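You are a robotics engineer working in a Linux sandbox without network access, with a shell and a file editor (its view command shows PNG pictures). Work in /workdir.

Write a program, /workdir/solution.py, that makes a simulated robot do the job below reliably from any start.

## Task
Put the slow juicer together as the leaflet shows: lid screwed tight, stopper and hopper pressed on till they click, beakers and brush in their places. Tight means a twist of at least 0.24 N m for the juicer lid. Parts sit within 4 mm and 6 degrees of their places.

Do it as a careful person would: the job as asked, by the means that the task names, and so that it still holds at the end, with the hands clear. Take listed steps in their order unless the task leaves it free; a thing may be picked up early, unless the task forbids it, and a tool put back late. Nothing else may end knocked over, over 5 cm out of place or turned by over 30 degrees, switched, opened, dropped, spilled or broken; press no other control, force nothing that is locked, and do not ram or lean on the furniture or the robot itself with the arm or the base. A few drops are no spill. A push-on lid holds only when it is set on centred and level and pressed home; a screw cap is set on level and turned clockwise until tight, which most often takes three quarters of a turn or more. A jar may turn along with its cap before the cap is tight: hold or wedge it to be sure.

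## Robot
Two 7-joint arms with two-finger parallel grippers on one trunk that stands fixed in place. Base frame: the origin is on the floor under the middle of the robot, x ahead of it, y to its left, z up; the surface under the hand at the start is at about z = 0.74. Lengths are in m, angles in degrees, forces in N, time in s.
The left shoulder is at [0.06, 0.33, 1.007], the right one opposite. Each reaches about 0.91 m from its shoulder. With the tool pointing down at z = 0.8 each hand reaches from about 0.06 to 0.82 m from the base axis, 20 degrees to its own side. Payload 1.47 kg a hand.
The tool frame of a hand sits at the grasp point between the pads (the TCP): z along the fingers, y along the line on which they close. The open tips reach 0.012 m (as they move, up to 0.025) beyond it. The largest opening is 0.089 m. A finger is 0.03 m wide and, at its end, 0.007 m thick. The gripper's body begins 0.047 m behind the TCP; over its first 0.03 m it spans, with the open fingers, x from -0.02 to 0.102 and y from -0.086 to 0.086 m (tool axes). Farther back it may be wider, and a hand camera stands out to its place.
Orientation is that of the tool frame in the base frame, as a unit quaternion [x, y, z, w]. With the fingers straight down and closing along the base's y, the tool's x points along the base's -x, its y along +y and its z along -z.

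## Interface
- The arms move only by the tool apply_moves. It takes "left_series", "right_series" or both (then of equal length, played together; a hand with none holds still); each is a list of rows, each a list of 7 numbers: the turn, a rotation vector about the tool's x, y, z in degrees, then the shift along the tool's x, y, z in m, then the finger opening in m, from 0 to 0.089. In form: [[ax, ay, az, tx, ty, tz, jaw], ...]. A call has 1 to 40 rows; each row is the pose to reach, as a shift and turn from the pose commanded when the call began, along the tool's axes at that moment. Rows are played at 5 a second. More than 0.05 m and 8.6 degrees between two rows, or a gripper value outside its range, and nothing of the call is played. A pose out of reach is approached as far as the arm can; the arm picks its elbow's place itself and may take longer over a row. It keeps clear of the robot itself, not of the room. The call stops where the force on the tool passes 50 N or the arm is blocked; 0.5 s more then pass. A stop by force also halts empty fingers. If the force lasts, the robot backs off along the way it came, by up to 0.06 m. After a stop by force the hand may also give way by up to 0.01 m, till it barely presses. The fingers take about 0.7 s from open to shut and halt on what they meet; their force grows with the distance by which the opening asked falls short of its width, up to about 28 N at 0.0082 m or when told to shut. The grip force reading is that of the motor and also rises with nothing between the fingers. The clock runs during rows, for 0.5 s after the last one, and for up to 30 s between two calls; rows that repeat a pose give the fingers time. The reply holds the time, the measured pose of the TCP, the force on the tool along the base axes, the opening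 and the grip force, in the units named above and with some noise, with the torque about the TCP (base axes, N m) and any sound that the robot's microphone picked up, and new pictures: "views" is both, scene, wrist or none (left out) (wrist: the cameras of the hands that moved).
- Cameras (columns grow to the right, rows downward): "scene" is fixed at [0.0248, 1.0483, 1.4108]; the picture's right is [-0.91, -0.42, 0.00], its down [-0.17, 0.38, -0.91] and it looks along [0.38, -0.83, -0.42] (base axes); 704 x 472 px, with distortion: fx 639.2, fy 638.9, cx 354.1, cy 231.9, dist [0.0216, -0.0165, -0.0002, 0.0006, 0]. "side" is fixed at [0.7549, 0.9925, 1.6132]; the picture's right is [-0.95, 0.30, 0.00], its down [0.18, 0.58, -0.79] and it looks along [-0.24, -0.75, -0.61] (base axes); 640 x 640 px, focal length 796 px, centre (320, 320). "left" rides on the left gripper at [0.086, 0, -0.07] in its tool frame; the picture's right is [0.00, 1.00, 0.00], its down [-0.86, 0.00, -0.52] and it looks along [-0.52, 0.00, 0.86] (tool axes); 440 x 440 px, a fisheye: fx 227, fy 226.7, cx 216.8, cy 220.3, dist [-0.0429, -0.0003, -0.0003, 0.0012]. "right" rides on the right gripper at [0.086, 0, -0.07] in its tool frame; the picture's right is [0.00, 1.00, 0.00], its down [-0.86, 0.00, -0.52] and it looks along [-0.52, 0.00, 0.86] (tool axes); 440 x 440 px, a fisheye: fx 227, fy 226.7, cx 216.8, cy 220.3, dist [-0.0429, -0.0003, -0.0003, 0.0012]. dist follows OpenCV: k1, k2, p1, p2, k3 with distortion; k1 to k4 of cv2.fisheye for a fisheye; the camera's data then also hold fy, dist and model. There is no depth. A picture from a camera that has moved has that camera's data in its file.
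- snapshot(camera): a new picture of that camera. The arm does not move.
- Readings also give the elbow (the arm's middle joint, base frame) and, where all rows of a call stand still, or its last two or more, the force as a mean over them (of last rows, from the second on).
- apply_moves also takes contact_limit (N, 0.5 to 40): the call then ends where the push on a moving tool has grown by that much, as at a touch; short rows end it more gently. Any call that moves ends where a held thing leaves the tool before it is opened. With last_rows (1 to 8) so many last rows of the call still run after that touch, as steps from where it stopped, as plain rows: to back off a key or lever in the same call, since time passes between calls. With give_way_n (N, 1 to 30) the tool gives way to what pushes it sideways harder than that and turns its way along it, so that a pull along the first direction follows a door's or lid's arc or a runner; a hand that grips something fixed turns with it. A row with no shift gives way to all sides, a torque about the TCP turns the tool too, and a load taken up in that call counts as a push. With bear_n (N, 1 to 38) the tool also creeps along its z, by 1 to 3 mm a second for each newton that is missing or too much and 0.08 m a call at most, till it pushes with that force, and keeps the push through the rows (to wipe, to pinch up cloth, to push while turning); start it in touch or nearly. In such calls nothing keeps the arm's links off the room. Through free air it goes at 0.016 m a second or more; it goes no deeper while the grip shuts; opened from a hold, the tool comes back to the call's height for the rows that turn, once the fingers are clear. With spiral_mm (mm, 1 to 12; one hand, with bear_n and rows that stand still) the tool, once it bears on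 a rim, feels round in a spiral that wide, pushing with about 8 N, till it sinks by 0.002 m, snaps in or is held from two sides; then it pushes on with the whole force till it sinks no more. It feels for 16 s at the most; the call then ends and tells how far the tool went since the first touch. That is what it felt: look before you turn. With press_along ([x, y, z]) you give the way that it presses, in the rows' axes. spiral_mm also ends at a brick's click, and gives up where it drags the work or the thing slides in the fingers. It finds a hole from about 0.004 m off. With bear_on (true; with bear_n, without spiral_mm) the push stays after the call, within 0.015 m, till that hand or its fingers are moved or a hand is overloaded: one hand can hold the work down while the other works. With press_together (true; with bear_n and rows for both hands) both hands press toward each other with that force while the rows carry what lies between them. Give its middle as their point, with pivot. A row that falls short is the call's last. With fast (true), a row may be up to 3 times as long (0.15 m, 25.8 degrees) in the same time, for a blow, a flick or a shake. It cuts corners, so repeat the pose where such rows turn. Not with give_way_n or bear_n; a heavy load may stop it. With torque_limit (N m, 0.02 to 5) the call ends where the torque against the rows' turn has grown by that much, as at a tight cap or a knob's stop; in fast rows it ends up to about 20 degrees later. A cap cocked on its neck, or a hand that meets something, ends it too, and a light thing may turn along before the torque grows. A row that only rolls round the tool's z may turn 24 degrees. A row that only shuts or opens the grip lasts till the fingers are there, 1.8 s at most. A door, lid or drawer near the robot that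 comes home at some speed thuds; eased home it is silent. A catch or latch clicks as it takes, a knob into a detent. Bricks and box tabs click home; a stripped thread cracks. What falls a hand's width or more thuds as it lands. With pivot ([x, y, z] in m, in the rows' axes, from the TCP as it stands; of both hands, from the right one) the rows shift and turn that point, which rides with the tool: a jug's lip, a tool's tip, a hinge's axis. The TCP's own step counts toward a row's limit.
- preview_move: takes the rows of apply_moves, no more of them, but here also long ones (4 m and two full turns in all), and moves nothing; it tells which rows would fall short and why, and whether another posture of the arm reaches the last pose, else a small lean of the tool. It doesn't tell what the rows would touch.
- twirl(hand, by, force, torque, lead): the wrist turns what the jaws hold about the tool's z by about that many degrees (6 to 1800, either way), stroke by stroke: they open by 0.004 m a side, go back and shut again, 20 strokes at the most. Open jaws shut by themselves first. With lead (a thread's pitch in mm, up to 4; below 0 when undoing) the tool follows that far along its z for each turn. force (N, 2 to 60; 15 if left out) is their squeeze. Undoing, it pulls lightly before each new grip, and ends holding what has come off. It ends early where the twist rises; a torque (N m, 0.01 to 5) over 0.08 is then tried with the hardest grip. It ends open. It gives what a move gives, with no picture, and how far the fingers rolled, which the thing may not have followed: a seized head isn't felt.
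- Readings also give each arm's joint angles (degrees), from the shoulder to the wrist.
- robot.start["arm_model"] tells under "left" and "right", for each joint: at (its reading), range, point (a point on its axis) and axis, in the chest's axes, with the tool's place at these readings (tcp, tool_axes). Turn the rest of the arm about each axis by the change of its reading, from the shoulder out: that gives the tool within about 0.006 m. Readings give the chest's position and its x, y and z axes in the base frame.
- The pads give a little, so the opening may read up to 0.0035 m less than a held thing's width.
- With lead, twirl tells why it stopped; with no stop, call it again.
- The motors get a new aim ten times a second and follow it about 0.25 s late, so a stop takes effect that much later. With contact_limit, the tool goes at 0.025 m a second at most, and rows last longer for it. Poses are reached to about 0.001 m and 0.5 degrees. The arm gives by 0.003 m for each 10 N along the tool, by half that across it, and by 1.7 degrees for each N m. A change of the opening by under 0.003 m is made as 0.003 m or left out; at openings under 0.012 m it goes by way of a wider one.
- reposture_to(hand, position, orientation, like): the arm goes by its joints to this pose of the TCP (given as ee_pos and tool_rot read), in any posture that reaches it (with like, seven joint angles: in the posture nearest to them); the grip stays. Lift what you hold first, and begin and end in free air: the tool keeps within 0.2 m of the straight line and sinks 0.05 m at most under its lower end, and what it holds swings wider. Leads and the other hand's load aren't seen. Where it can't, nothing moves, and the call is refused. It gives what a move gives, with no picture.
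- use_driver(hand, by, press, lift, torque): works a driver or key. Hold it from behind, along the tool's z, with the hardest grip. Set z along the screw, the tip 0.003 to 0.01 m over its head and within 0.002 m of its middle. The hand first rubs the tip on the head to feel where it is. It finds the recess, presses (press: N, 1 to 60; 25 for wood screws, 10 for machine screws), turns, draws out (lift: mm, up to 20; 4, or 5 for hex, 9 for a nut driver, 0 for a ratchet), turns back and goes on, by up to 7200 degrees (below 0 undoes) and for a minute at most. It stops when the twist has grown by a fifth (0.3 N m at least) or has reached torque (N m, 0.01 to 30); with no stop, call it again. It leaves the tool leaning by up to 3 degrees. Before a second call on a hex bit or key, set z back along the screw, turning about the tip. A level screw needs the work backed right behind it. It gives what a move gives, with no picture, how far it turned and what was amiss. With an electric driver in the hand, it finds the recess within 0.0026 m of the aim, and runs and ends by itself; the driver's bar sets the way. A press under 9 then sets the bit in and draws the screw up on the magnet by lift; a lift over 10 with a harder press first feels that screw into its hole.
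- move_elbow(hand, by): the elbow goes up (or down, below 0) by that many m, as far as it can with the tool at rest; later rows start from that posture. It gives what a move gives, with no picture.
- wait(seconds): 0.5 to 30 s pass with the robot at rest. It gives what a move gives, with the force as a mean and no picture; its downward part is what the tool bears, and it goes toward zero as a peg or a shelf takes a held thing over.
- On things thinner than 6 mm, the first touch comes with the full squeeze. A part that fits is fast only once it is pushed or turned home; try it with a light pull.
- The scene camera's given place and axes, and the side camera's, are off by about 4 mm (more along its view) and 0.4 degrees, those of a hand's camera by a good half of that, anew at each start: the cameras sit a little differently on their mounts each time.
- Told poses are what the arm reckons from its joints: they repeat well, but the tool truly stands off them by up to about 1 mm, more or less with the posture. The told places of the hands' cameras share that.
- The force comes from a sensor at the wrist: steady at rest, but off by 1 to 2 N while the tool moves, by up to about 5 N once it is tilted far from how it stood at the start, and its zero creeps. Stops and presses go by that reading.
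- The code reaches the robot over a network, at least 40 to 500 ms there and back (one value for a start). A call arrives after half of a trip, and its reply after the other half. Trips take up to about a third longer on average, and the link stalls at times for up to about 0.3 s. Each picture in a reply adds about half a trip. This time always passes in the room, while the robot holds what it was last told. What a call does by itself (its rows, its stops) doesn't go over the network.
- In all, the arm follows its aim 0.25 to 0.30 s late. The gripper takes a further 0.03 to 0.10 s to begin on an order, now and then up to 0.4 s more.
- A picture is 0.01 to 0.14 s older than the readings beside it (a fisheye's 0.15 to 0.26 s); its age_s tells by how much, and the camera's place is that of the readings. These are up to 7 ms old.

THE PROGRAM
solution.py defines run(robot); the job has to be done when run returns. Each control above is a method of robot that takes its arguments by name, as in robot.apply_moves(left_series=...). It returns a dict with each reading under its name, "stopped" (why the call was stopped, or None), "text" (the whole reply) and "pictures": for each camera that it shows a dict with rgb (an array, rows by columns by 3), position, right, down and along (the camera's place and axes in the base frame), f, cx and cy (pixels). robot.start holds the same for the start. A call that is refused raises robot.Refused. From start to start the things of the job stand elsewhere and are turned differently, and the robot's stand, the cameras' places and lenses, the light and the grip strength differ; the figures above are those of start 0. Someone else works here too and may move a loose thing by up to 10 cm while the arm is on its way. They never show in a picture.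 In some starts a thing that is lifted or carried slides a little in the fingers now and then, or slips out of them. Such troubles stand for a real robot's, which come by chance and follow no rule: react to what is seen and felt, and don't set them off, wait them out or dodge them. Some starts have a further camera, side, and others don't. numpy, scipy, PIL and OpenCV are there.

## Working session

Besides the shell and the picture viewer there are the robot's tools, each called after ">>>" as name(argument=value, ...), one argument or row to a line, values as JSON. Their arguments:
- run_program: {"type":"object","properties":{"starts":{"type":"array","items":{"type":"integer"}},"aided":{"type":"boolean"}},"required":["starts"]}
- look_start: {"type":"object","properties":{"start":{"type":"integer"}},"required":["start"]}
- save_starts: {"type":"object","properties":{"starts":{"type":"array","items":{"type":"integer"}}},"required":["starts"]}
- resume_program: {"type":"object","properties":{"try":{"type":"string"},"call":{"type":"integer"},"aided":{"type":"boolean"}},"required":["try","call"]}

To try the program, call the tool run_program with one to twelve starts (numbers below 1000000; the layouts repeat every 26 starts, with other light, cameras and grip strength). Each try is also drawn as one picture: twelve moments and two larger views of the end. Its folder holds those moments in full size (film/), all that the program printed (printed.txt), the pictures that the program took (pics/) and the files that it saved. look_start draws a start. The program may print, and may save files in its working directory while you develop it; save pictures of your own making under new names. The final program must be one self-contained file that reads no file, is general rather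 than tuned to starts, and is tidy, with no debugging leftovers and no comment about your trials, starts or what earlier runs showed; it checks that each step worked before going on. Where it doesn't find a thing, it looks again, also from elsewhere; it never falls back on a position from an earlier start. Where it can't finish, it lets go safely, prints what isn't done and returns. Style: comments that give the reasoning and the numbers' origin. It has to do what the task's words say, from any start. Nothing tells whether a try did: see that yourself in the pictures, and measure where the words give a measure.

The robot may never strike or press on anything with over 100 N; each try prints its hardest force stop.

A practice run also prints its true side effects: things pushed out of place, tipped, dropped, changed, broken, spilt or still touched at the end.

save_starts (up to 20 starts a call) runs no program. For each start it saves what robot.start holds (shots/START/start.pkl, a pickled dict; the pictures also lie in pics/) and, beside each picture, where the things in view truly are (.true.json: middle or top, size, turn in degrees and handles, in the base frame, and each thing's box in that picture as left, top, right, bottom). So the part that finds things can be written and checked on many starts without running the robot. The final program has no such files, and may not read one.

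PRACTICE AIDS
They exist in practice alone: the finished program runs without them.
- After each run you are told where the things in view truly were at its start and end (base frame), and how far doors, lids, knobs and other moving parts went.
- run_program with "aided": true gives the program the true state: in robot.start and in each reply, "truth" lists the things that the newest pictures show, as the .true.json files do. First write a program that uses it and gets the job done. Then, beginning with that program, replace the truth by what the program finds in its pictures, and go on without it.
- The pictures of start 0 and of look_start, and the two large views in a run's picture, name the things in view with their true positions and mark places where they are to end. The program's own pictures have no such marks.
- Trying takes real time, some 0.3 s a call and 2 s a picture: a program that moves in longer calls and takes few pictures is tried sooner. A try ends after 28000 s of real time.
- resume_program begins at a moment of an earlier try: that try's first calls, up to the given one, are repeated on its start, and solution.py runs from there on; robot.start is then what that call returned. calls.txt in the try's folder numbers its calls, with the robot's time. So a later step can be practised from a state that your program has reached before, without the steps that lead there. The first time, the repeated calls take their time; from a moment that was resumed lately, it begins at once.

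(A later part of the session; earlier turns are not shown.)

```bash
cd /workdir && wc -l src/* && cat src/70_job.py
```

```text
   301 src/10_geometry.py
   155 src/20_body.py
   159 src/30_parts.py
   258 src/40_sight.py
   255 src/45_search.py
   109 src/50_world.py
   267 src/60_arm.py
   230 src/65_plans.py
   312 src/68_scout.py
   374 src/70_job.py
  2420 total


# ---------------------------------------------------------------------------
# The job
# ---------------------------------------------------------------------------

TRIES = 12                                # for each part
TOUCH = 4                                 # N; the force reading wanders by 2 N on the move
FEEL = 2 * MM                             # a row this short ends gently at a touch
LID_TORQUE = 0.38                         # N m: the 0.24 asked for, and half as much again
LID_PITCH = 4                             # mm a turn: the lid sinks 2 mm in its half turn


class Job:
    def __init__(self, robot):
        self.robot, self.world = robot, World()
        self.arms = [Arm(robot, side, self.world) for side in ("left", "right")]
        self.arms[0].other, self.arms[1].other = self.arms[::-1]
        self.planner = Planner(self.world, self.arms)
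        self.scout = Scout(self.world, self.arms, self.planner)
        self.fasteners = {STOPPER: self.press_stopper, LID: self.screw_lid,
                          HOPPER: self.press_hopper}
        self.fumbles = 0                  # tries at taking a part where it lies
        self.misses = 0                   # tries at putting a part with the present grip
        self.faced = False                # whether the brush stands the right way round

    # -- taking and letting go

    def enter(self, arm, tool):
        """Bring the open fingers round a part, feeling for anything in their way."""
        if not arm.move(tool @ shift(z=-BACK), tool, contact_limit=TOUCH + 2):
            arm.move(arm.aim @ shift(z=-BACK))
            raise Setback("the fingers met something")

    def leave(self, arm, jaw):
        if arm.held:
            self.world.at[arm.held], arm.held = arm.T @ arm.hold, None
        arm.set_jaw(jaw)
        back = arm.aim @ shift(z=-BACK)
        if not arm.move(back, step=0.012):            # a call also ends where the fingers come free
            arm.move(back, contact_limit=TOUCH)

    def lift(self, part, option):
        world, grip = self.world, option.grip
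        arm, k = self.planner.begin([option], grip.open)
        view = arm.look()
        self.scout.check_base(view)
        self.scout.confirm(view, part, 6)
        if not self.scout.review([view], but=part):
            raise Setback("something has been moved")
        self.fumbles += 1
        back = world.at[part] @ grip.tools[k] @ shift(z=-BACK)
        if apart(back, arm.aim)[0] > 0.03:
            arm.move(back, contact_limit=TOUCH + 2)
            self.scout.confirm(arm.look(), part, 4)
        self.enter(arm, world.at[part] @ grip.tools[k])
        arm.set_jaw(0)
        if not max(grip.width - 7 * MM, grip.width / 2) < arm.width < grip.width + 7 * MM:
            self.leave(arm, grip.open)
            raise Setback(f"the fingers missed the {part.name}")
        T = world.at.pop(part)
        arm.held, arm.grip, arm.hold = part, grip, inverse(arm.T) @ T
        self.fumbles = self.misses = 0
        arm.move(shift(z=rise_from(part, T)) @ arm.aim, step=7 * MM)
        return arm

    def rake(self, part):
        """Draw a low part that is hard to get at out into the open. Tells whether a hand could."""
        if part.solid.lowest(self.world.at[part]) > TABLE + 0.015:
            return False
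        self.fumbles = 0
        paths, cost = self.planner.rakes(part)
        if options := self.planner.options(paths, cost, self.arms):
            arm, k = self.planner.begin(options, 0)
            first, last = paths[k, 2:4]
            self.enter(arm, first)
            arm.move(last, step=4 * MM, contact_limit=TOUCH + 2)
            self.world.lose(part, pose((arm.T - first)[:3, 3]) @ self.world.at[part])
            self.leave(arm, 0)
        return bool(options)

    def take(self, part):
        """Take a part so that it can go on its seat, setting it down for new grips if need be."""
        world = self.world
        for _ in range(3):
            option, place = (None, None) if world.buried(part) else self.planner.first_move(part)
            if (option is None or self.fumbles > 1) and self.rake(part):
                raise Setback(f"the {part.name} had to be drawn clear")
            if option is None:
                world.lose(part, world.at[part])
                break
            arm = self.lift(part, option)
            if place is None:
                return arm
            self.set_aside(arm, [place])
            self.find_lost(part)
        raise Setback(f"no hand can get at the {part.name}")

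    def hover(self, arm, target, spin_cost, height):
        """Carry the held part to a height over a target. Gives the spin chosen, or None."""
        planner, tools = self.planner, target @ SPINS @ inverse(arm.hold)
        paths, cost = planner.grip_visits(arm.held, arm.grip, target, shift(z=2 * MM) @ tools)
        paths[:, -1] = shift(z=height) @ tools
        # It is better if the camera sees the spot where the part has to go in.
        eyes = carry(paths[:, -1], CAMERA_AT)[:, 0]
        mouth = target[:3, 3] + (arm.held.meets + 2 * MM) * UP
        paths, cost = paths[:, ::-1], cost + spin_cost + 3 * self.world.hiders(mouth, eyes)
        if not (options := planner.options(paths, cost, [arm])):
            return None
        arm.other.rest()
        k, way = planner.carriage(arm, paths, cost, [option.index for option in options])
        if way is None:
            _, k = planner.begin(options, 0)
        elif not arm.move(*way, contact_limit=2 * TOUCH):
            arm.move(shift(z=LOW) @ arm.aim)
            self.scout.check_base(arm.look())
            raise Setback(f"the {arm.held.name} met something on its way")
        return SPINS[k]

    def set_aside(self, arm, places=()):
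        part = arm.held
        for place in (*places, *self.world.places_aside(part)):
            target = shift(z=SET_DOWN) @ place
            spin = self.hover(arm, target, aside_costs(part, place), LOW - SET_DOWN)
            if spin is not None:
                self.scout.see_held(arm, arm.look())
                tool = place @ spin @ inverse(arm.hold)
                arm.move(shift(z=0.02) @ tool, shift(z=-0.01) @ tool,
                         step=FEEL, contact_limit=TOUCH)
                self.leave(arm, arm.grip.open)
                self.world.at[part] = place @ spin
                if is_lying(place):                   # it may roll or topple
                    self.world.lose(part, place @ spin)
                return
        raise Setback(f"no way to set the {part.name} down")

    def put(self, arm):
        world, part = self.world, arm.held

        def target():
            return shift(z=part.proud + part.drop) @ world.seat(part)

        def tool():
            return target() @ spin @ inverse(arm.hold)

        def stuck(by=3.5 * MM):
            return arm.T[2, 3] - tool()[2, 3] > by

        self.misses += 1
        free = part.free - part.drop
        for _ in range(3):
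            spin = self.hover(arm, target(), spin_costs(part), free)
            if spin is None:
                raise Setback(f"the {part.name} sits askew in the fingers")
            before, hold, view = tool(), arm.hold, arm.look()
            self.scout.see_held(arm, view)
            # The slender brush shows its tilt only to 9 degrees, more than its socket's play, so
            # its place in the grip is trusted until it is plainly seen or felt to be wrong.
            if part is BRUSH and self.misses == 1 and apart(hold, arm.hold)[1] < 9:
                arm.hold = hold
                self.scout.check_base(view)
                break
            # Part and host are measured in one picture, so the camera's own error drops out.
            self.scout.confirm(view, part.host, 2)
            if np.less(apart(before, tool()), (4 * MM, 4)).all():
                break
        arm.clicked = False
        arm.move(shift(z=free - 8 * MM) @ tool())
        if arm.move(shift(z=part.meets - part.drop + 6 * MM) @ tool(), contact_limit=TOUCH):
            arm.move(shift(z=0 if part.drop else -5 * MM) @ tool(), step=FEEL, contact_limit=TOUCH)
        if stuck() and not stuck(15 * MM):            # it may only have slid in the fingers
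            self.scout.see_held(arm, arm.look())
        if stuck():
            arm.bear_down(4)
        if stuck():
            arm.bear_down(6, spiral_mm=4)
        # A part that jams half way in for the second time may settle once the fingers let go.
        if stuck() and (self.misses < 2 or stuck(part.meets / 2)):
            arm.move(shift(z=free + tool()[2, 3] - arm.T[2, 3]) @ arm.aim, step=0.008)
            raise Setback(f"the {part.name} does not go down")
        if arm.clicked:
            world.fastened |= {part} & {STOPPER, HOPPER}
        self.leave(arm, arm.grip.open)
        self.scout.check_place([arm.look()], part, self.scout.resting_place(part) @ spin)

    # -- fastening

    def touch(self, arm, tool):
        arm.move(shift(z=0.012) @ tool, contact_limit=TOUCH)
        if arm.move(shift(z=-8 * MM) @ tool, step=FEEL, contact_limit=TOUCH - 1):
            self.leave(arm, arm.jaw)
            raise Setback("the fingertips found nothing to press on")

    def press_home(self, arm, tool):
        """Press harder until it clicks, by small steps lest it slam; push fits take up to 35 N."""
        arm.clicked = False
        self.touch(arm, tool)
        for newtons in range(10, 39, 4):
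            if not arm.clicked:
                arm.bear_down(newtons)
        self.leave(arm, arm.jaw)
        if not arm.clicked:
            raise Setback("no click was heard")

    def press_stopper(self):
        """The spout overhangs the base, so the other hand holds the bowl's far side down."""
        planner = self.planner
        presses, press_cost = planner.touch_visits(STOPPER, ON_STOPPER)
        holds, hold_cost = planner.touch_visits(BOWL, ON_BOWL)
        hold_cost -= ON_BOWL.tools[:, 0, 3] / 0.02              # the longer the lever, the better
        pairs = []
        for press in planner.options(presses, press_cost, self.arms):
            helpers = planner.options(holds, hold_cost, [press.arm.other], press.q)
            pairs += [(press, hold) for hold in helpers[:1]]
            if len(pairs) == 8:
                break
        if not pairs:
            raise Setback("there is no room for both hands")
        press, hold = min(pairs, key=lambda pair: pair[0].cost + pair[1].cost)
        planner.begin([hold], 0)
        press.arm.set_jaw(0)
        if not press.arm.travel(press.q):
            raise Setback("the second hand has no clear way")
        self.touch(hold.arm, holds[hold.index, 2])
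        try:
            # 38 N at 22 mm outside the bowl's foot is matched by 15 N even at its side.
            hold.arm.bear_down(15, bear_on=True)
            self.press_home(press.arm, presses[press.index, 2])
        finally:
            self.leave(hold.arm, 0)
        return press.arm

    def press_hopper(self):
        paths, cost = self.planner.touch_visits(HOPPER, IN_HOPPER)
        arm, k = self.planner.begin(self.planner.options(paths, cost, self.arms), IN_HOPPER.jaw)
        self.scout.confirm(arm.look(), HOPPER, 2)
        self.press_home(arm, self.world.at[HOPPER] @ IN_HOPPER.tools[k])
        return arm

    def twirl_lid(self, *angles, **thread):
        """Turn the lid by its chute, while the base's fork holds the bowl. Gives the replies."""
        grip, replies = LID.grips[0], []
        tools = grip.tools[grip.rank == 0]                      # those along the lid's axis
        paths = visits(self.world.at[LID] @ tools, grip.open)
        options = self.planner.options(paths, np.zeros(len(paths)), self.arms)
        arm, k = self.planner.begin(options, grip.open)
        self.scout.confirm(arm.look(), LID, 2)
        self.enter(arm, self.world.at[LID] @ tools[k])
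        for angle in angles:
            arm.call("twirl", None, hand=arm.side, by=angle, **thread)
            replies.append(arm.text)
        arm.jaw = arm.width
        self.leave(arm, grip.open)
        return arm, replies

    def screw_lid(self):
        """A second turn tries the twist once more with a fresh grip, after any play has gone."""
        arm, (first, second) = self.twirl_lid(720, 45, torque=LID_TORQUE, lead=LID_PITCH)
        self.world.fastened.add(LID)
        # The thread takes half a turn; a lid that binds within a quarter is cocked.
        if "rose to the torque" not in second or float(re.search(r"rolled: (\S+)", first)[1]) < 90:
            self.world.fitted.discard(LID)
            raise Setback("the lid did not screw down tight")
        return arm

    def turn_brush(self, grip, tools, angle):
        """Turn the standing brush by an angle with one of these tool poses, if a hand can."""
        T, arc = self.world.at[BRUSH], np.array([turn("z", angle * k / 4) for k in range(1, 5)])
        turned = T @ arc @ tools[:, None]
        way_in, way_out = visits(T @ tools, grip.open)[:, :3], turned[:, -1:] @ shift(z=-BACK)
        paths = np.hstack([way_in, turned, way_out])
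        cost = self.planner.hand_cost(BRUSH, paths, grip.open, grip.open)
        if options := self.planner.options(paths, cost, self.arms):
            arm, k = self.planner.begin(options, grip.open)
            self.enter(arm, paths[k, 2])
            arm.set_jaw(0)
            arm.move(*paths[k, 3:-1], contact_limit=2 * TOUCH)
            T = T @ turn("z", yaw_of(inverse(T) @ arm.T @ inverse(tools[k])))
            self.leave(arm, grip.open)
            self.scout.check_place([arm.look()], BRUSH, T)
        return bool(options)

    def face_brush(self):
        """The socket takes the brush any way round; the leaflet has its bristles to the back.

        It is turned in the longest strokes that there is room for, and most gently by its
        head, with the pads on the flat sides.
        """
        grips = (BRUSH_HEAD, BRUSH_HEAD.tools[::6]), (BRUSH.grips[0], BRUSH.grips[0].tools)
        for _ in range(20):                           # enough for half a turn in the shortest ones
            wrong = yaw_of(inverse(self.world.seat(BRUSH)) @ self.world.at[BRUSH])
            self.faced = abs(wrong) < ALLOWED_TURN
            if abs(wrong) < ALLOWED_TURN / 2 or not any(
                    self.turn_brush(*grip, np.clip(-wrong, -most, most))
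                    for most, grip in product((105, 40, 20, 10), grips)):
                break

    # -- the whole

    def find_lost(self, needed):
        """Any lost part may be in the way. One sought in vain is left until it is needed."""
        for part in (BASE, *STEPS):
            urgent = part in (BASE, needed) or part not in self.world.missing
            if part in self.world.lost and urgent:
                self.scout.hunt(part)

    def assemble(self, part):
        """One try at bringing a part home, from whatever state things are in."""
        world = self.world
        self.find_lost(part)
        holder = next((arm for arm in self.arms if arm.held), None)
        if holder and (holder.held is not part or self.misses >= 2):
            holder = self.set_aside(holder)
            self.find_lost(part)
        if part not in world.fitted:
            if part is LID and part in world.fastened:
                self.twirl_lid(-360, lead=-LID_PITCH)
            world.fastened.discard(part)
            self.put(holder or self.take(part))
        if part in self.fasteners and part not in world.fastened:
            arm = self.fasteners[part]()
            world.fastened.add(part)
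            self.scout.check_place([arm.look()], part, shift(z=-part.proud) @ world.at[part])

    def finish(self):
        """Set the brush straight, and look the whole juicer over from three sides."""
        self.find_lost(BASE)
        self.face_brush()
        views = []
        for _ in range(3):
            views = self.scout.look_at(self.world.spots(), views)
        self.scout.inspect(views)

    def undone(self):
        return [part for part in STEPS if part not in self.world.fitted
                or part in self.fasteners and part not in self.world.fastened]

    def attempt(self, action, *arguments):
        """Tells whether the action went through."""
        try:
            action(*arguments)
        except Exception as setback:      # whatever it is: try again, and let go in the end
            print(f"Setback: {setback}")
            return False
        return True

    def work(self):
        """Always the first step that is not done, until all are or one has used up its tries."""
        tries = Counter()
        while tries[part := next(iter(self.undone()), None)] < TRIES:
            if not tries[part]:
                self.planner.tried = []
            self.planner.whim = max(0, tries[part] - 1)
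            tries[part] += 1
            if part:
                self.attempt(self.assemble, part)
            elif self.attempt(self.finish):
                break

    def run(self):
        if any(self.attempt(self.scout.survey) for _ in range(3)):
            self.work()
        for arm in self.arms:
            if arm.held:
                self.attempt(self.set_aside, arm)
            self.attempt(arm.rest)
        undone = ", ".join(part.name for part in self.undone())
        if not undone and not self.faced:
            undone = "turning the brush's bristles to the back"
        print(f"Not done: {undone}" if undone else "The juicer is put together.")


def run(robot):
    Job(robot).run()
```

```bash
cd /workdir && cat src/68_scout.py src/50_world.py
```

```text
# ---------------------------------------------------------------------------
# Keeping what is known of the room true to the pictures
# ---------------------------------------------------------------------------

# Large and plain parts come first, as those found tell what they hide of the others.
FINDING_ORDER = (BASE, BOWL, WIPER, PULP, STRAINER, LID, HOPPER, AUGER, JUICE, PUSHER, SIEVE,
                 BRUSH, STOPPER)
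ALLOWED_SHIFT, ALLOWED_TURN = 4 * MM, 6   # from a part's place, as the task has it


def in_place(part, T, seat, slack):
    """Down and upright within what is allowed, times the slack.

    No seat has over 2.5 mm of play sideways, so there it is enough to be on the right one.
    """
    off, (x, y, z) = inverse(seat) @ T, middle_of(part, T) - middle_of(part, seat)
    angle = max(tilt_of(off), abs(yaw_of(off)) * (part is BOWL))
    return np.hypot(x, y) < 8 * MM and max(abs(z) / ALLOWED_SHIFT, angle / ALLOWED_TURN) < slack


class Scout:
    def __init__(self, world, arms, planner):
        self.world, self.arms, self.planner = world, arms, planner
        self.camera = None                # any view with open fingers, to foresee others by

    def scene(self, without):
        """The (solid, pose) of all that can hide something."""
        held = [(arm.held.solid, arm.T @ arm.hold) for arm in self.arms
                if arm.held not in (None, without)]
        return self.world.things(without) + held + [(LEAFLET, self.world.leaflet)]

    # -- taking pictures

    def look_from(self, tools, cost, arms):
        clear = self.world.hand_gap(tools, hand_balls(OPEN)) > 0.02
        options = self.planner.options(tools[:, None], np.where(clear, cost, np.inf),
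                                       [arm for arm in arms if not arm.held])
        return [self.planner.begin(options, OPEN)[0].look()] if options else []

    def tour(self, arm):
        """Four views of the arm's half of the table, its camera to a different side in each."""
        side, views, heights = -arm.inward, [], np.array([0.29, 0.37])
        for x, y, yaw in ((0.42, 0.16, 90), (0.44, 0.2, 180), (0.62, 0.2, 270), (0.64, 0.2, 45)):
            tools = [shift(x, side * y, TABLE + up) @ turn("z", side * yaw) @ POINT_DOWN
                     for up in heights]
            views += self.look_from(np.array(tools), 30 * heights, [arm])
        return views

    def look_at(self, spots, views, weights=None):
        """The views, and the one that adds most to what they show of some spots."""
        (x, y, z), things = np.average(spots, 0, weights), self.scene(None)
        tools = np.array([shift(x, y, max(z, TABLE + 0.05) + up) @ spin @ shift(x=-out) @ POINT_DOWN
                          for spin in SPINS[::2] for up in (0.1, 0.2, 0.3)
                          for out in (-0.04, 0.04, 0.15)])
        sights = carry(tools, CAMERA_AT) - spots
        worth = np.array([self.camera.from_tool(tool).shows(spots, things) for tool in tools])
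        worth = worth / np.maximum(norm(sights), 0.2)
        for view in views:                # a spot seen before gains only from a new side
            alike = np.sum(unit(sights) * unit(view.eye - spots), -1).clip(0) ** 8
            worth *= 1 - view.shows(spots, things) * (0.3 + 0.7 * alike)
        cost = -8 * np.log(np.average(worth, 1, weights) + 1e-3)
        return views + self.look_from(tools, cost, self.arms)

    # -- the first look round

    def find_room(self, views):
        """The wall, from the line where the table meets it, and the leaflet, from its outline."""
        line = np.linspace((0.25, 0, TABLE), (0.8, 0, TABLE), 60)
        ys = np.arange(-0.8, -0.4, 0.002)
        along = np.tile([1.0, 0, 0], (len(line), 1))
        support = sum(view.support(line, along, small(twist(y=ys / MM))) for view in views)
        self.world.wall = ys[np.flatnonzero(support > 0.6 * support.max())[-1]]
        poses = small(twist(steps(100, 5), steps(250, 5))) @ standing(0.8, 0) @ LEAFLET_LEAN
        T = poses[np.argmax(edge_score(views, SHEET, poses[len(poses) // 2], poses))]
        self.world.leaflet = fit(views, SHEET, T, [], pose(T[:3, 3]), twist(5, 5, about_z=2))[0]

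    def cells(self, size=CELL):
        """Middles of cubes over table and robot stand, less those behind the wall or leaflet."""
        corners = product(np.arange(0, 1.0, size), np.arange(-0.66, 0.62, size), [TABLE])
        cells = np.array(list(corners)) + size / 2
        _, y, z = carry(inverse(self.world.leaflet), cells).T
        in_sight = (z > -size / 2) | (abs(y) > 0.17)
        return cells[in_sight & (cells[:, 1] > self.world.wall - size / 2)]

    def least_seen(self, views):
        """The middle of the bare patch of table, within reach, that the views show worst."""
        cells, things = self.cells(), self.scene(None)
        in_reach = norm((cells[:, :2] - (0.48, -0.08)) / (0.46, 0.56)) < 1
        cells = cells[in_reach & (self.world.gaps(cells, 0) > 0.02)]
        seen = sum(view.shows(cells, things) & (norm(cells - view.eye) < 0.55) for view in views)
        dark = np.ones(len(cells)) * 0.4 ** seen
        return cells[np.argmax((norm(cells[:, None] - cells) < 0.1) @ dark)]

    def fill_in(self, views):
        for _ in range(5):
            views = self.look_about(self.least_seen(views), 0.2, views)
        return views

    def find_parts(self, views):
        """Find what stands on the table and is not known yet. Gives the parts that did not show."""
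        world = self.world
        fresh = [view.without(world.things(), world.things()) for view in views]
        for part in FINDING_ORDER:
            if part not in world.at:
                search = Search(part, views, world.things(), fresh)
                merit, T = search.on_table(self.cells(), part.rests[:1])
                if merit > PLAIN:
                    fresh = [view.without([(part.solid, T)], world.things()) for view in fresh]
                    world.at[part] = T
        world.fitted = {BASE} & set(world.at)
        return [part for part in FINDING_ORDER if part not in world.at]

    def survey(self):
        world = self.world
        world.wall = self.arms[1].chain.shoulder[1] - 0.16      # until it is seen, keep close in
        tours = {arm: self.tour(arm) for arm in self.arms}
        for arm, tour in tours.items():
            arm.mount = np.median([rough_mount(view) for view in tour], 0)
            for view in tour:
                view.remount(arm.mount)
        views = sum(tours.values(), [])
        self.camera = views[0]
        self.find_room(views)
        unseen = self.find_parts(views)
        for arm, tour in tours.items():
            arm.mount = calibrate(tour, arm.mount, world.things())
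        for part, T in world.at.items():
            world.at[part] = sight_resting(views, part, T, self.scene(part), 2).T
        if unseen:
            world.lost = dict.fromkeys(self.find_parts(self.fill_in(views)), standing(0.5, 0))

    # -- parts that are where they were

    def measure(self, views, part, reach):
        """Measure a part anew, to within some mm. One that should show and does not is lost."""
        T, keyed = self.world.at[part], part is BOWL and part in self.world.fitted
        seen = sight_resting(views, part, T, self.scene(part), reach, 0.5 if keyed else 4)
        if seen.sure:
            self.world.move(part, seen.T)
        elif seen.shown:
            self.world.lose(part, T)
        return part in self.world.at

    def confirm(self, view, part, reach):
        if not self.measure([view], part, reach):
            raise Setback(f"the {part.name} is not where it was")

    def check_base(self, view):
        """A corner of the base is too little to measure it by, but it shows if it has moved."""
        T = self.world.at[BASE]
        seen = sight_resting([view], BASE, T, self.scene(BASE), 2)
        if seen.shown and not seen.sure:
            self.world.lose(BASE, T)
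            raise Setback("the base is not where it was")

    def showing(self, views, part, share):
        """The views that show so much of a part from close by."""
        P = carry(self.world.at[part], part.solid.points)
        return [view for view in views if norm(P - view.eye).min() < 0.35
                and view.shows(P, self.scene(part)).mean() > share]

    def review(self, views, but=None):
        """Measure all that stands on the table and shows well. Tells whether it was all there."""
        loose = [part for part in self.world.at if part is BASE or part not in self.world.fitted]
        return all([self.measure(good, part, 2) for part in loose
                    if part is not but and (good := self.showing(views, part, 0.75))])

    def see_held(self, arm, view):
        """Measure how the part sits in the fingers.

        It can slide, swing and spin between the pads; only one held by its wall can tip sideways.
        """
        part, loose = arm.held, arm.grip.by_wall
        pitch = np.degrees(np.arctan2(arm.hold[0, 2], arm.hold[2, 2]))
        pivot = arm.T @ arm.grip.pivot @ turn("y", pitch)
        spin = 2 if loose or part.period else 0

        def swung(angle):
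            T = pivot @ turn("y", angle) @ inverse(pivot) @ arm.T @ arm.hold
            return sight_either([view], part, T, self.scene(part), pivot,
                                twist(0.8, 0.8, 0.5, 1.5 * loose, 1, spin),
                                twist(2.5, 1, 6, 5 * loose, 7, 2 * spin))

        seen = swung(0)
        if seen.shown and not seen.sure:
            swings = map(swung, (-54, -36, -18, 18, 36, 54))
            seen = max(swings, key=lambda seen: seen.sure * seen.score)
            seen.score -= 0.12                        # the best of six has to be plainer
        if seen.sure:
            arm.hold = inverse(arm.T) @ seen.T

    # -- parts in their places

    def sight_seated(self, views, part, T):
        spins = 1 if part.period else 0
        seen = sight_either(views, part, T, self.scene(part), pose(middle_of(part, T)),
                            twist(1.2, 1.2, 0.7, 1, 1, 3 * spins), twist(4, 4, 9, 7, 7, 8 * spins))
        seen.T = end_to_match(views, part, seen.T, self.scene(part))
        return seen

    def is_seated(self, part, T):
        """The margin is cut by what the cameras may miss, but a click is proof in itself."""
        world = self.world
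        slack = 2 if part in world.fastened - {LID} else 0.9
        return part.host in world.fitted and in_place(part, T, self.resting_place(part), slack)

    def resting_place(self, part):
        return shift(z=0 if part in self.world.fastened else part.proud) @ self.world.seat(part)

    def settle(self, part, T):
        """Note where a part has been seen, and whether that is its place."""
        world = self.world
        if part is BASE:
            world.fitted.add(part)
        elif self.is_seated(part, T):
            (x, y, _), z = middle_of(part, T), self.resting_place(part)[2, 3]
            T = shift(x, y, z) @ turn("z", yaw_of(T))
            world.fitted.add(part)
        else:
            world.fitted.discard(part)
            for guest in world.guests(part):
                world.lose(guest, world.at[guest])
        world.move(part, T)

    def check_place(self, views, part, T):
        """See whether a part that should be at T is in its place; in doubt, from more sides."""
        seen = self.sight_seated(views, part, T)
        for _ in range(2):
            if not (seen.sure and self.is_seated(part, seen.T)):
                views = self.look_at(carry(T, part.spots), views)
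                seen = self.sight_seated(views, part, T)
        if seen.sure:
            self.settle(part, seen.T)
        else:
            self.world.lose(part, T)
        if part not in self.world.fitted:
            raise Setback(f"the {part.name} is not in its place")

    def inspect(self, views):
        """Check all fitted parts that two of the views show."""
        for part in STEPS:
            if part in self.world.fitted and len(good := self.showing(views, part, 0.42)) > 1:
                self.check_place(good, part, self.world.at[part])

    # -- lost parts

    def look_about(self, point, radius, views):
        """The views, and one more of the table round a point and of all that stands there."""
        spots = np.vstack([self.cells(0.028), self.world.spots() + 0.012 * UP])
        off = norm((spots - point)[:, :2]) / radius
        near = np.argsort(off)[:max(40, np.sum(off < 1))]
        return self.look_at(spots[near], views, np.exp(-2 * off[near]))

    def look_twice(self, part, T, views):
        spots = carry(T, part.spots)
        return self.look_at(spots, self.look_at(spots, views))

    def glimpses(self, views, part, point, radius):
        """What may be the part: where it was or belongs, on the table, or anyhow on the rest."""
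        world, search = self.world, Search(part, views, self.scene(part))
        cells = self.cells()[norm((self.cells() - point)[:, :2]) < radius]
        haunts = [world.lost[part]] + [world.seat(part) for host in {part.host} & world.fitted]
        yield from sorted([search.on_table(cells, part.rests), *map(search.near, haunts)],
                          key=lambda find: -find.merit)
        if part is not BASE:
            upper = np.vstack([cells + level * CELL * UP for level in range(1, 6)])
            borne = KDTree(world.spots()).query(upper)[0] < part.solid.size + CELL / 2
            yield search.anyhow(np.vstack([cells, upper[borne]]))

    def make_sure(self, views, part, glimpse):
        """Where a glimpsed part is, if the last two views bear it out on their own.

        A plain glimpse on the very spot where it was lost is no chance match, so it may stand.
        """
        search = Search(part, views, self.scene(part))
        merit, T = search.closely(glimpse.T)
        alone = Search(part, views[-2:], search.others, search.fresh[-2:])
        if merit > PLAIN and alone.near(T).merit > FAINT:
            return T
        unmoved = in_place(part, glimpse.T, self.world.lost[part], 1)
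        return glimpse.T if unmoved and glimpse.merit > PLAIN else None

    def hunt(self, part):
        """Look for a lost part in ever wider circles. In falling it may have moved others."""
        last, views, in_vain = self.world.lost[part], [], []
        point = middle_of(part, last)
        self.world.missing.discard(part)
        if self.is_seated(part, last):                # most likely it was only hard to see
            views = self.look_twice(part, last, views)
            if (seen := self.sight_seated(views, part, last)).sure:
                return self.settle(part, seen.T)
        for radius in (0.15, 0.35, np.inf):
            if radius == np.inf:
                views = self.fill_in([view for arm in self.arms for view in self.tour(arm)])
            else:
                for _ in range(3):
                    views = self.look_about(point, radius, views)
            self.review(views)
            for glimpse in self.glimpses(views, part, point, radius) if views else ():
                merit, T = glimpse
                if merit > FAINT and all(apart(T, other)[0] > 0.01 for other in in_vain):
                    self.world.lost[part] = T         # so that the hands keep clear of it
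                    views = self.look_twice(part, T, views)
                    self.world.lost[part] = last
                    if (sure := self.make_sure(views, part, glimpse)) is not None:
                        self.settle(part, sure)
                        return self.inspect(views)
                    in_vain.append(T)
        self.world.missing.add(part)
        raise Setback(f"the {part.name} is nowhere to be seen")


# ---------------------------------------------------------------------------
# What is known of the room
# ---------------------------------------------------------------------------

AMPLE = 0.03                              # more clearance than this is worth nothing more
SHEET = Solid(Block((0, 306), (-205, 205), (-8, 0)))              # x runs up the sheet
LEAFLET = Solid(*SHEET.pieces, Block((0, 220), (-205, 205), (-120, 0), sharp=False))    # and stand
LEAFLET_LEAN = turn("y", -60)
# Tall things to keep off, with y from the wall: a door post, and the leaflet of another kit.
FIXTURES = (Solid(Block((80, 200), (-50, 15), (0, 900))),
            Solid(Block((790, 1000), (990, 1400), (0, 280))))


class Setback(Exception):
    """A step did not go as planned; look again and have another try."""


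class Poses(dict):
    """A step that needs the pose of a lost part is put off until that part is found."""

    def __missing__(self, part):
        raise Setback(f"the {part.name} is lost")


class World:
    def __init__(self):
        self.at = Poses()                 # the pose of each part that is neither held nor lost
        self.lost = {}                    # where a lost part was last known to be
        self.missing = set()              # lost parts that have been looked for in vain
        self.fitted = set()               # the base, and the parts that are in their places on it
        self.fastened = set()             # those that have clicked home or been screwed tight
        self.wall = None                  # y of the wall on the right
        self.leaflet = None

    def things(self, without=None):
        return [(part.solid, T) for part, T in self.at.items() if part is not without]

    def spots(self):
        return np.vstack([carry(T, part.spots) for part, T in self.at.items()] + [np.zeros((0, 3))])

    def seat(self, part):
        return self.at[part.host] @ part.place

    def guests(self, part):
        return [guest for guest in self.fitted if guest.host is part]

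    def move(self, part, T):
        """A part is seen at T; what sits on it has come along."""
        before = self.lost.pop(part) if part in self.lost else self.at[part]
        for guest in self.guests(part):
            self.move(guest, T @ inverse(before) @ self.at[guest])
        self.at[part] = T
        self.missing.discard(part)

    def lose(self, part, T):
        self.at.pop(part, None)
        self.fitted.discard(part)
        self.lost[part] = T

    def buried(self, part):
        """Whether another part lies in the way of lifting this one."""
        rises = np.linspace(0.01, 0.04 + part.free, 8)[:, None, None] * UP
        swept = carry(self.at[part], part.body.points) + rises
        return any((solid.distance(carry(inverse(T), swept)) < -3 * MM).any()
                   for other, T in self.at.items()
                   if other is not part and (solid := other.solid).lowest(T) > swept[0, :, 2].min())

    def hiders(self, point, eyes):
        """How many parts hide a point from each eye."""
        count = np.zeros(len(eyes))
        for solid, T in self.things():
            local = carry(inverse(T), np.vstack([point, eyes]))
            count += solid.hides(np.tile(local[0], (len(eyes), 1)), local[1:])
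        return count

    def gaps(self, middles, radii, *without):
        """Clearance of each ball. What is known less well counts as that much thicker."""
        radii = np.broadcast_to(radii, middles.shape[:-1])
        gaps = np.minimum(middles[..., 2] - TABLE, middles[..., 1] - self.wall - 6 * MM) - radii
        things = [(part.solid, T, 0 if part in self.fitted else 3 * MM)
                  for part, T in self.at.items() if part not in without]
        if sought := [part for part in self.lost if part not in self.missing]:
            # A lost part may be anywhere near where it was, or lie on top of the juicer.
            things += [(part.solid, self.lost[part], 0.06) for part in sought]
            things += [(part.solid, shift(z=0.07) @ self.at[part], 0.02) for part in self.fitted]
        things += [(solid, standing(0, self.wall), 6 * MM) for solid in FIXTURES]
        if self.leaflet is not None:
            things.append((LEAFLET, self.leaflet, 6 * MM))
        for solid, T, doubt in things:
            away = middles - carry(T, solid.middle)[0]
            near = np.einsum("...i,...i", away, away) < (solid.size + radii + doubt + AMPLE) ** 2
            if near.any():
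                distance = solid.distance(carry(inverse(T), middles[near]))
                gaps[near] = np.minimum(gaps[near], distance - radii[near] - doubt)
        return np.minimum(gaps, AMPLE)

    def hand_gap(self, tools, balls, *without):
        return self.gaps(carry(tools, balls[:, :3]), balls[:, 3], *without).min(-1)

    def places_aside(self, part):
        """Poses on a clear patch of the table before each arm in which a part can be left."""
        taken = np.vstack([carry(T, solid.points) for solid, T in self.things(part)])[:, :2]
        room = KDTree(taken).query(TABLE_SPOTS[:, :2])[0].clip(None, part.solid.size + 0.07)
        spots = [TABLE_SPOTS[np.argmax(room - 2 * norm(TABLE_SPOTS[:, :2] - (0.43, y)) ** 2)]
                 for y in (0.18, -0.18)]
        return [shift(*spot[:2]) @ spin @ rest for rest in part.lays for spot in spots
                for spin in (SPINS[::4] if is_lying(rest) else SPINS[:1])]
```

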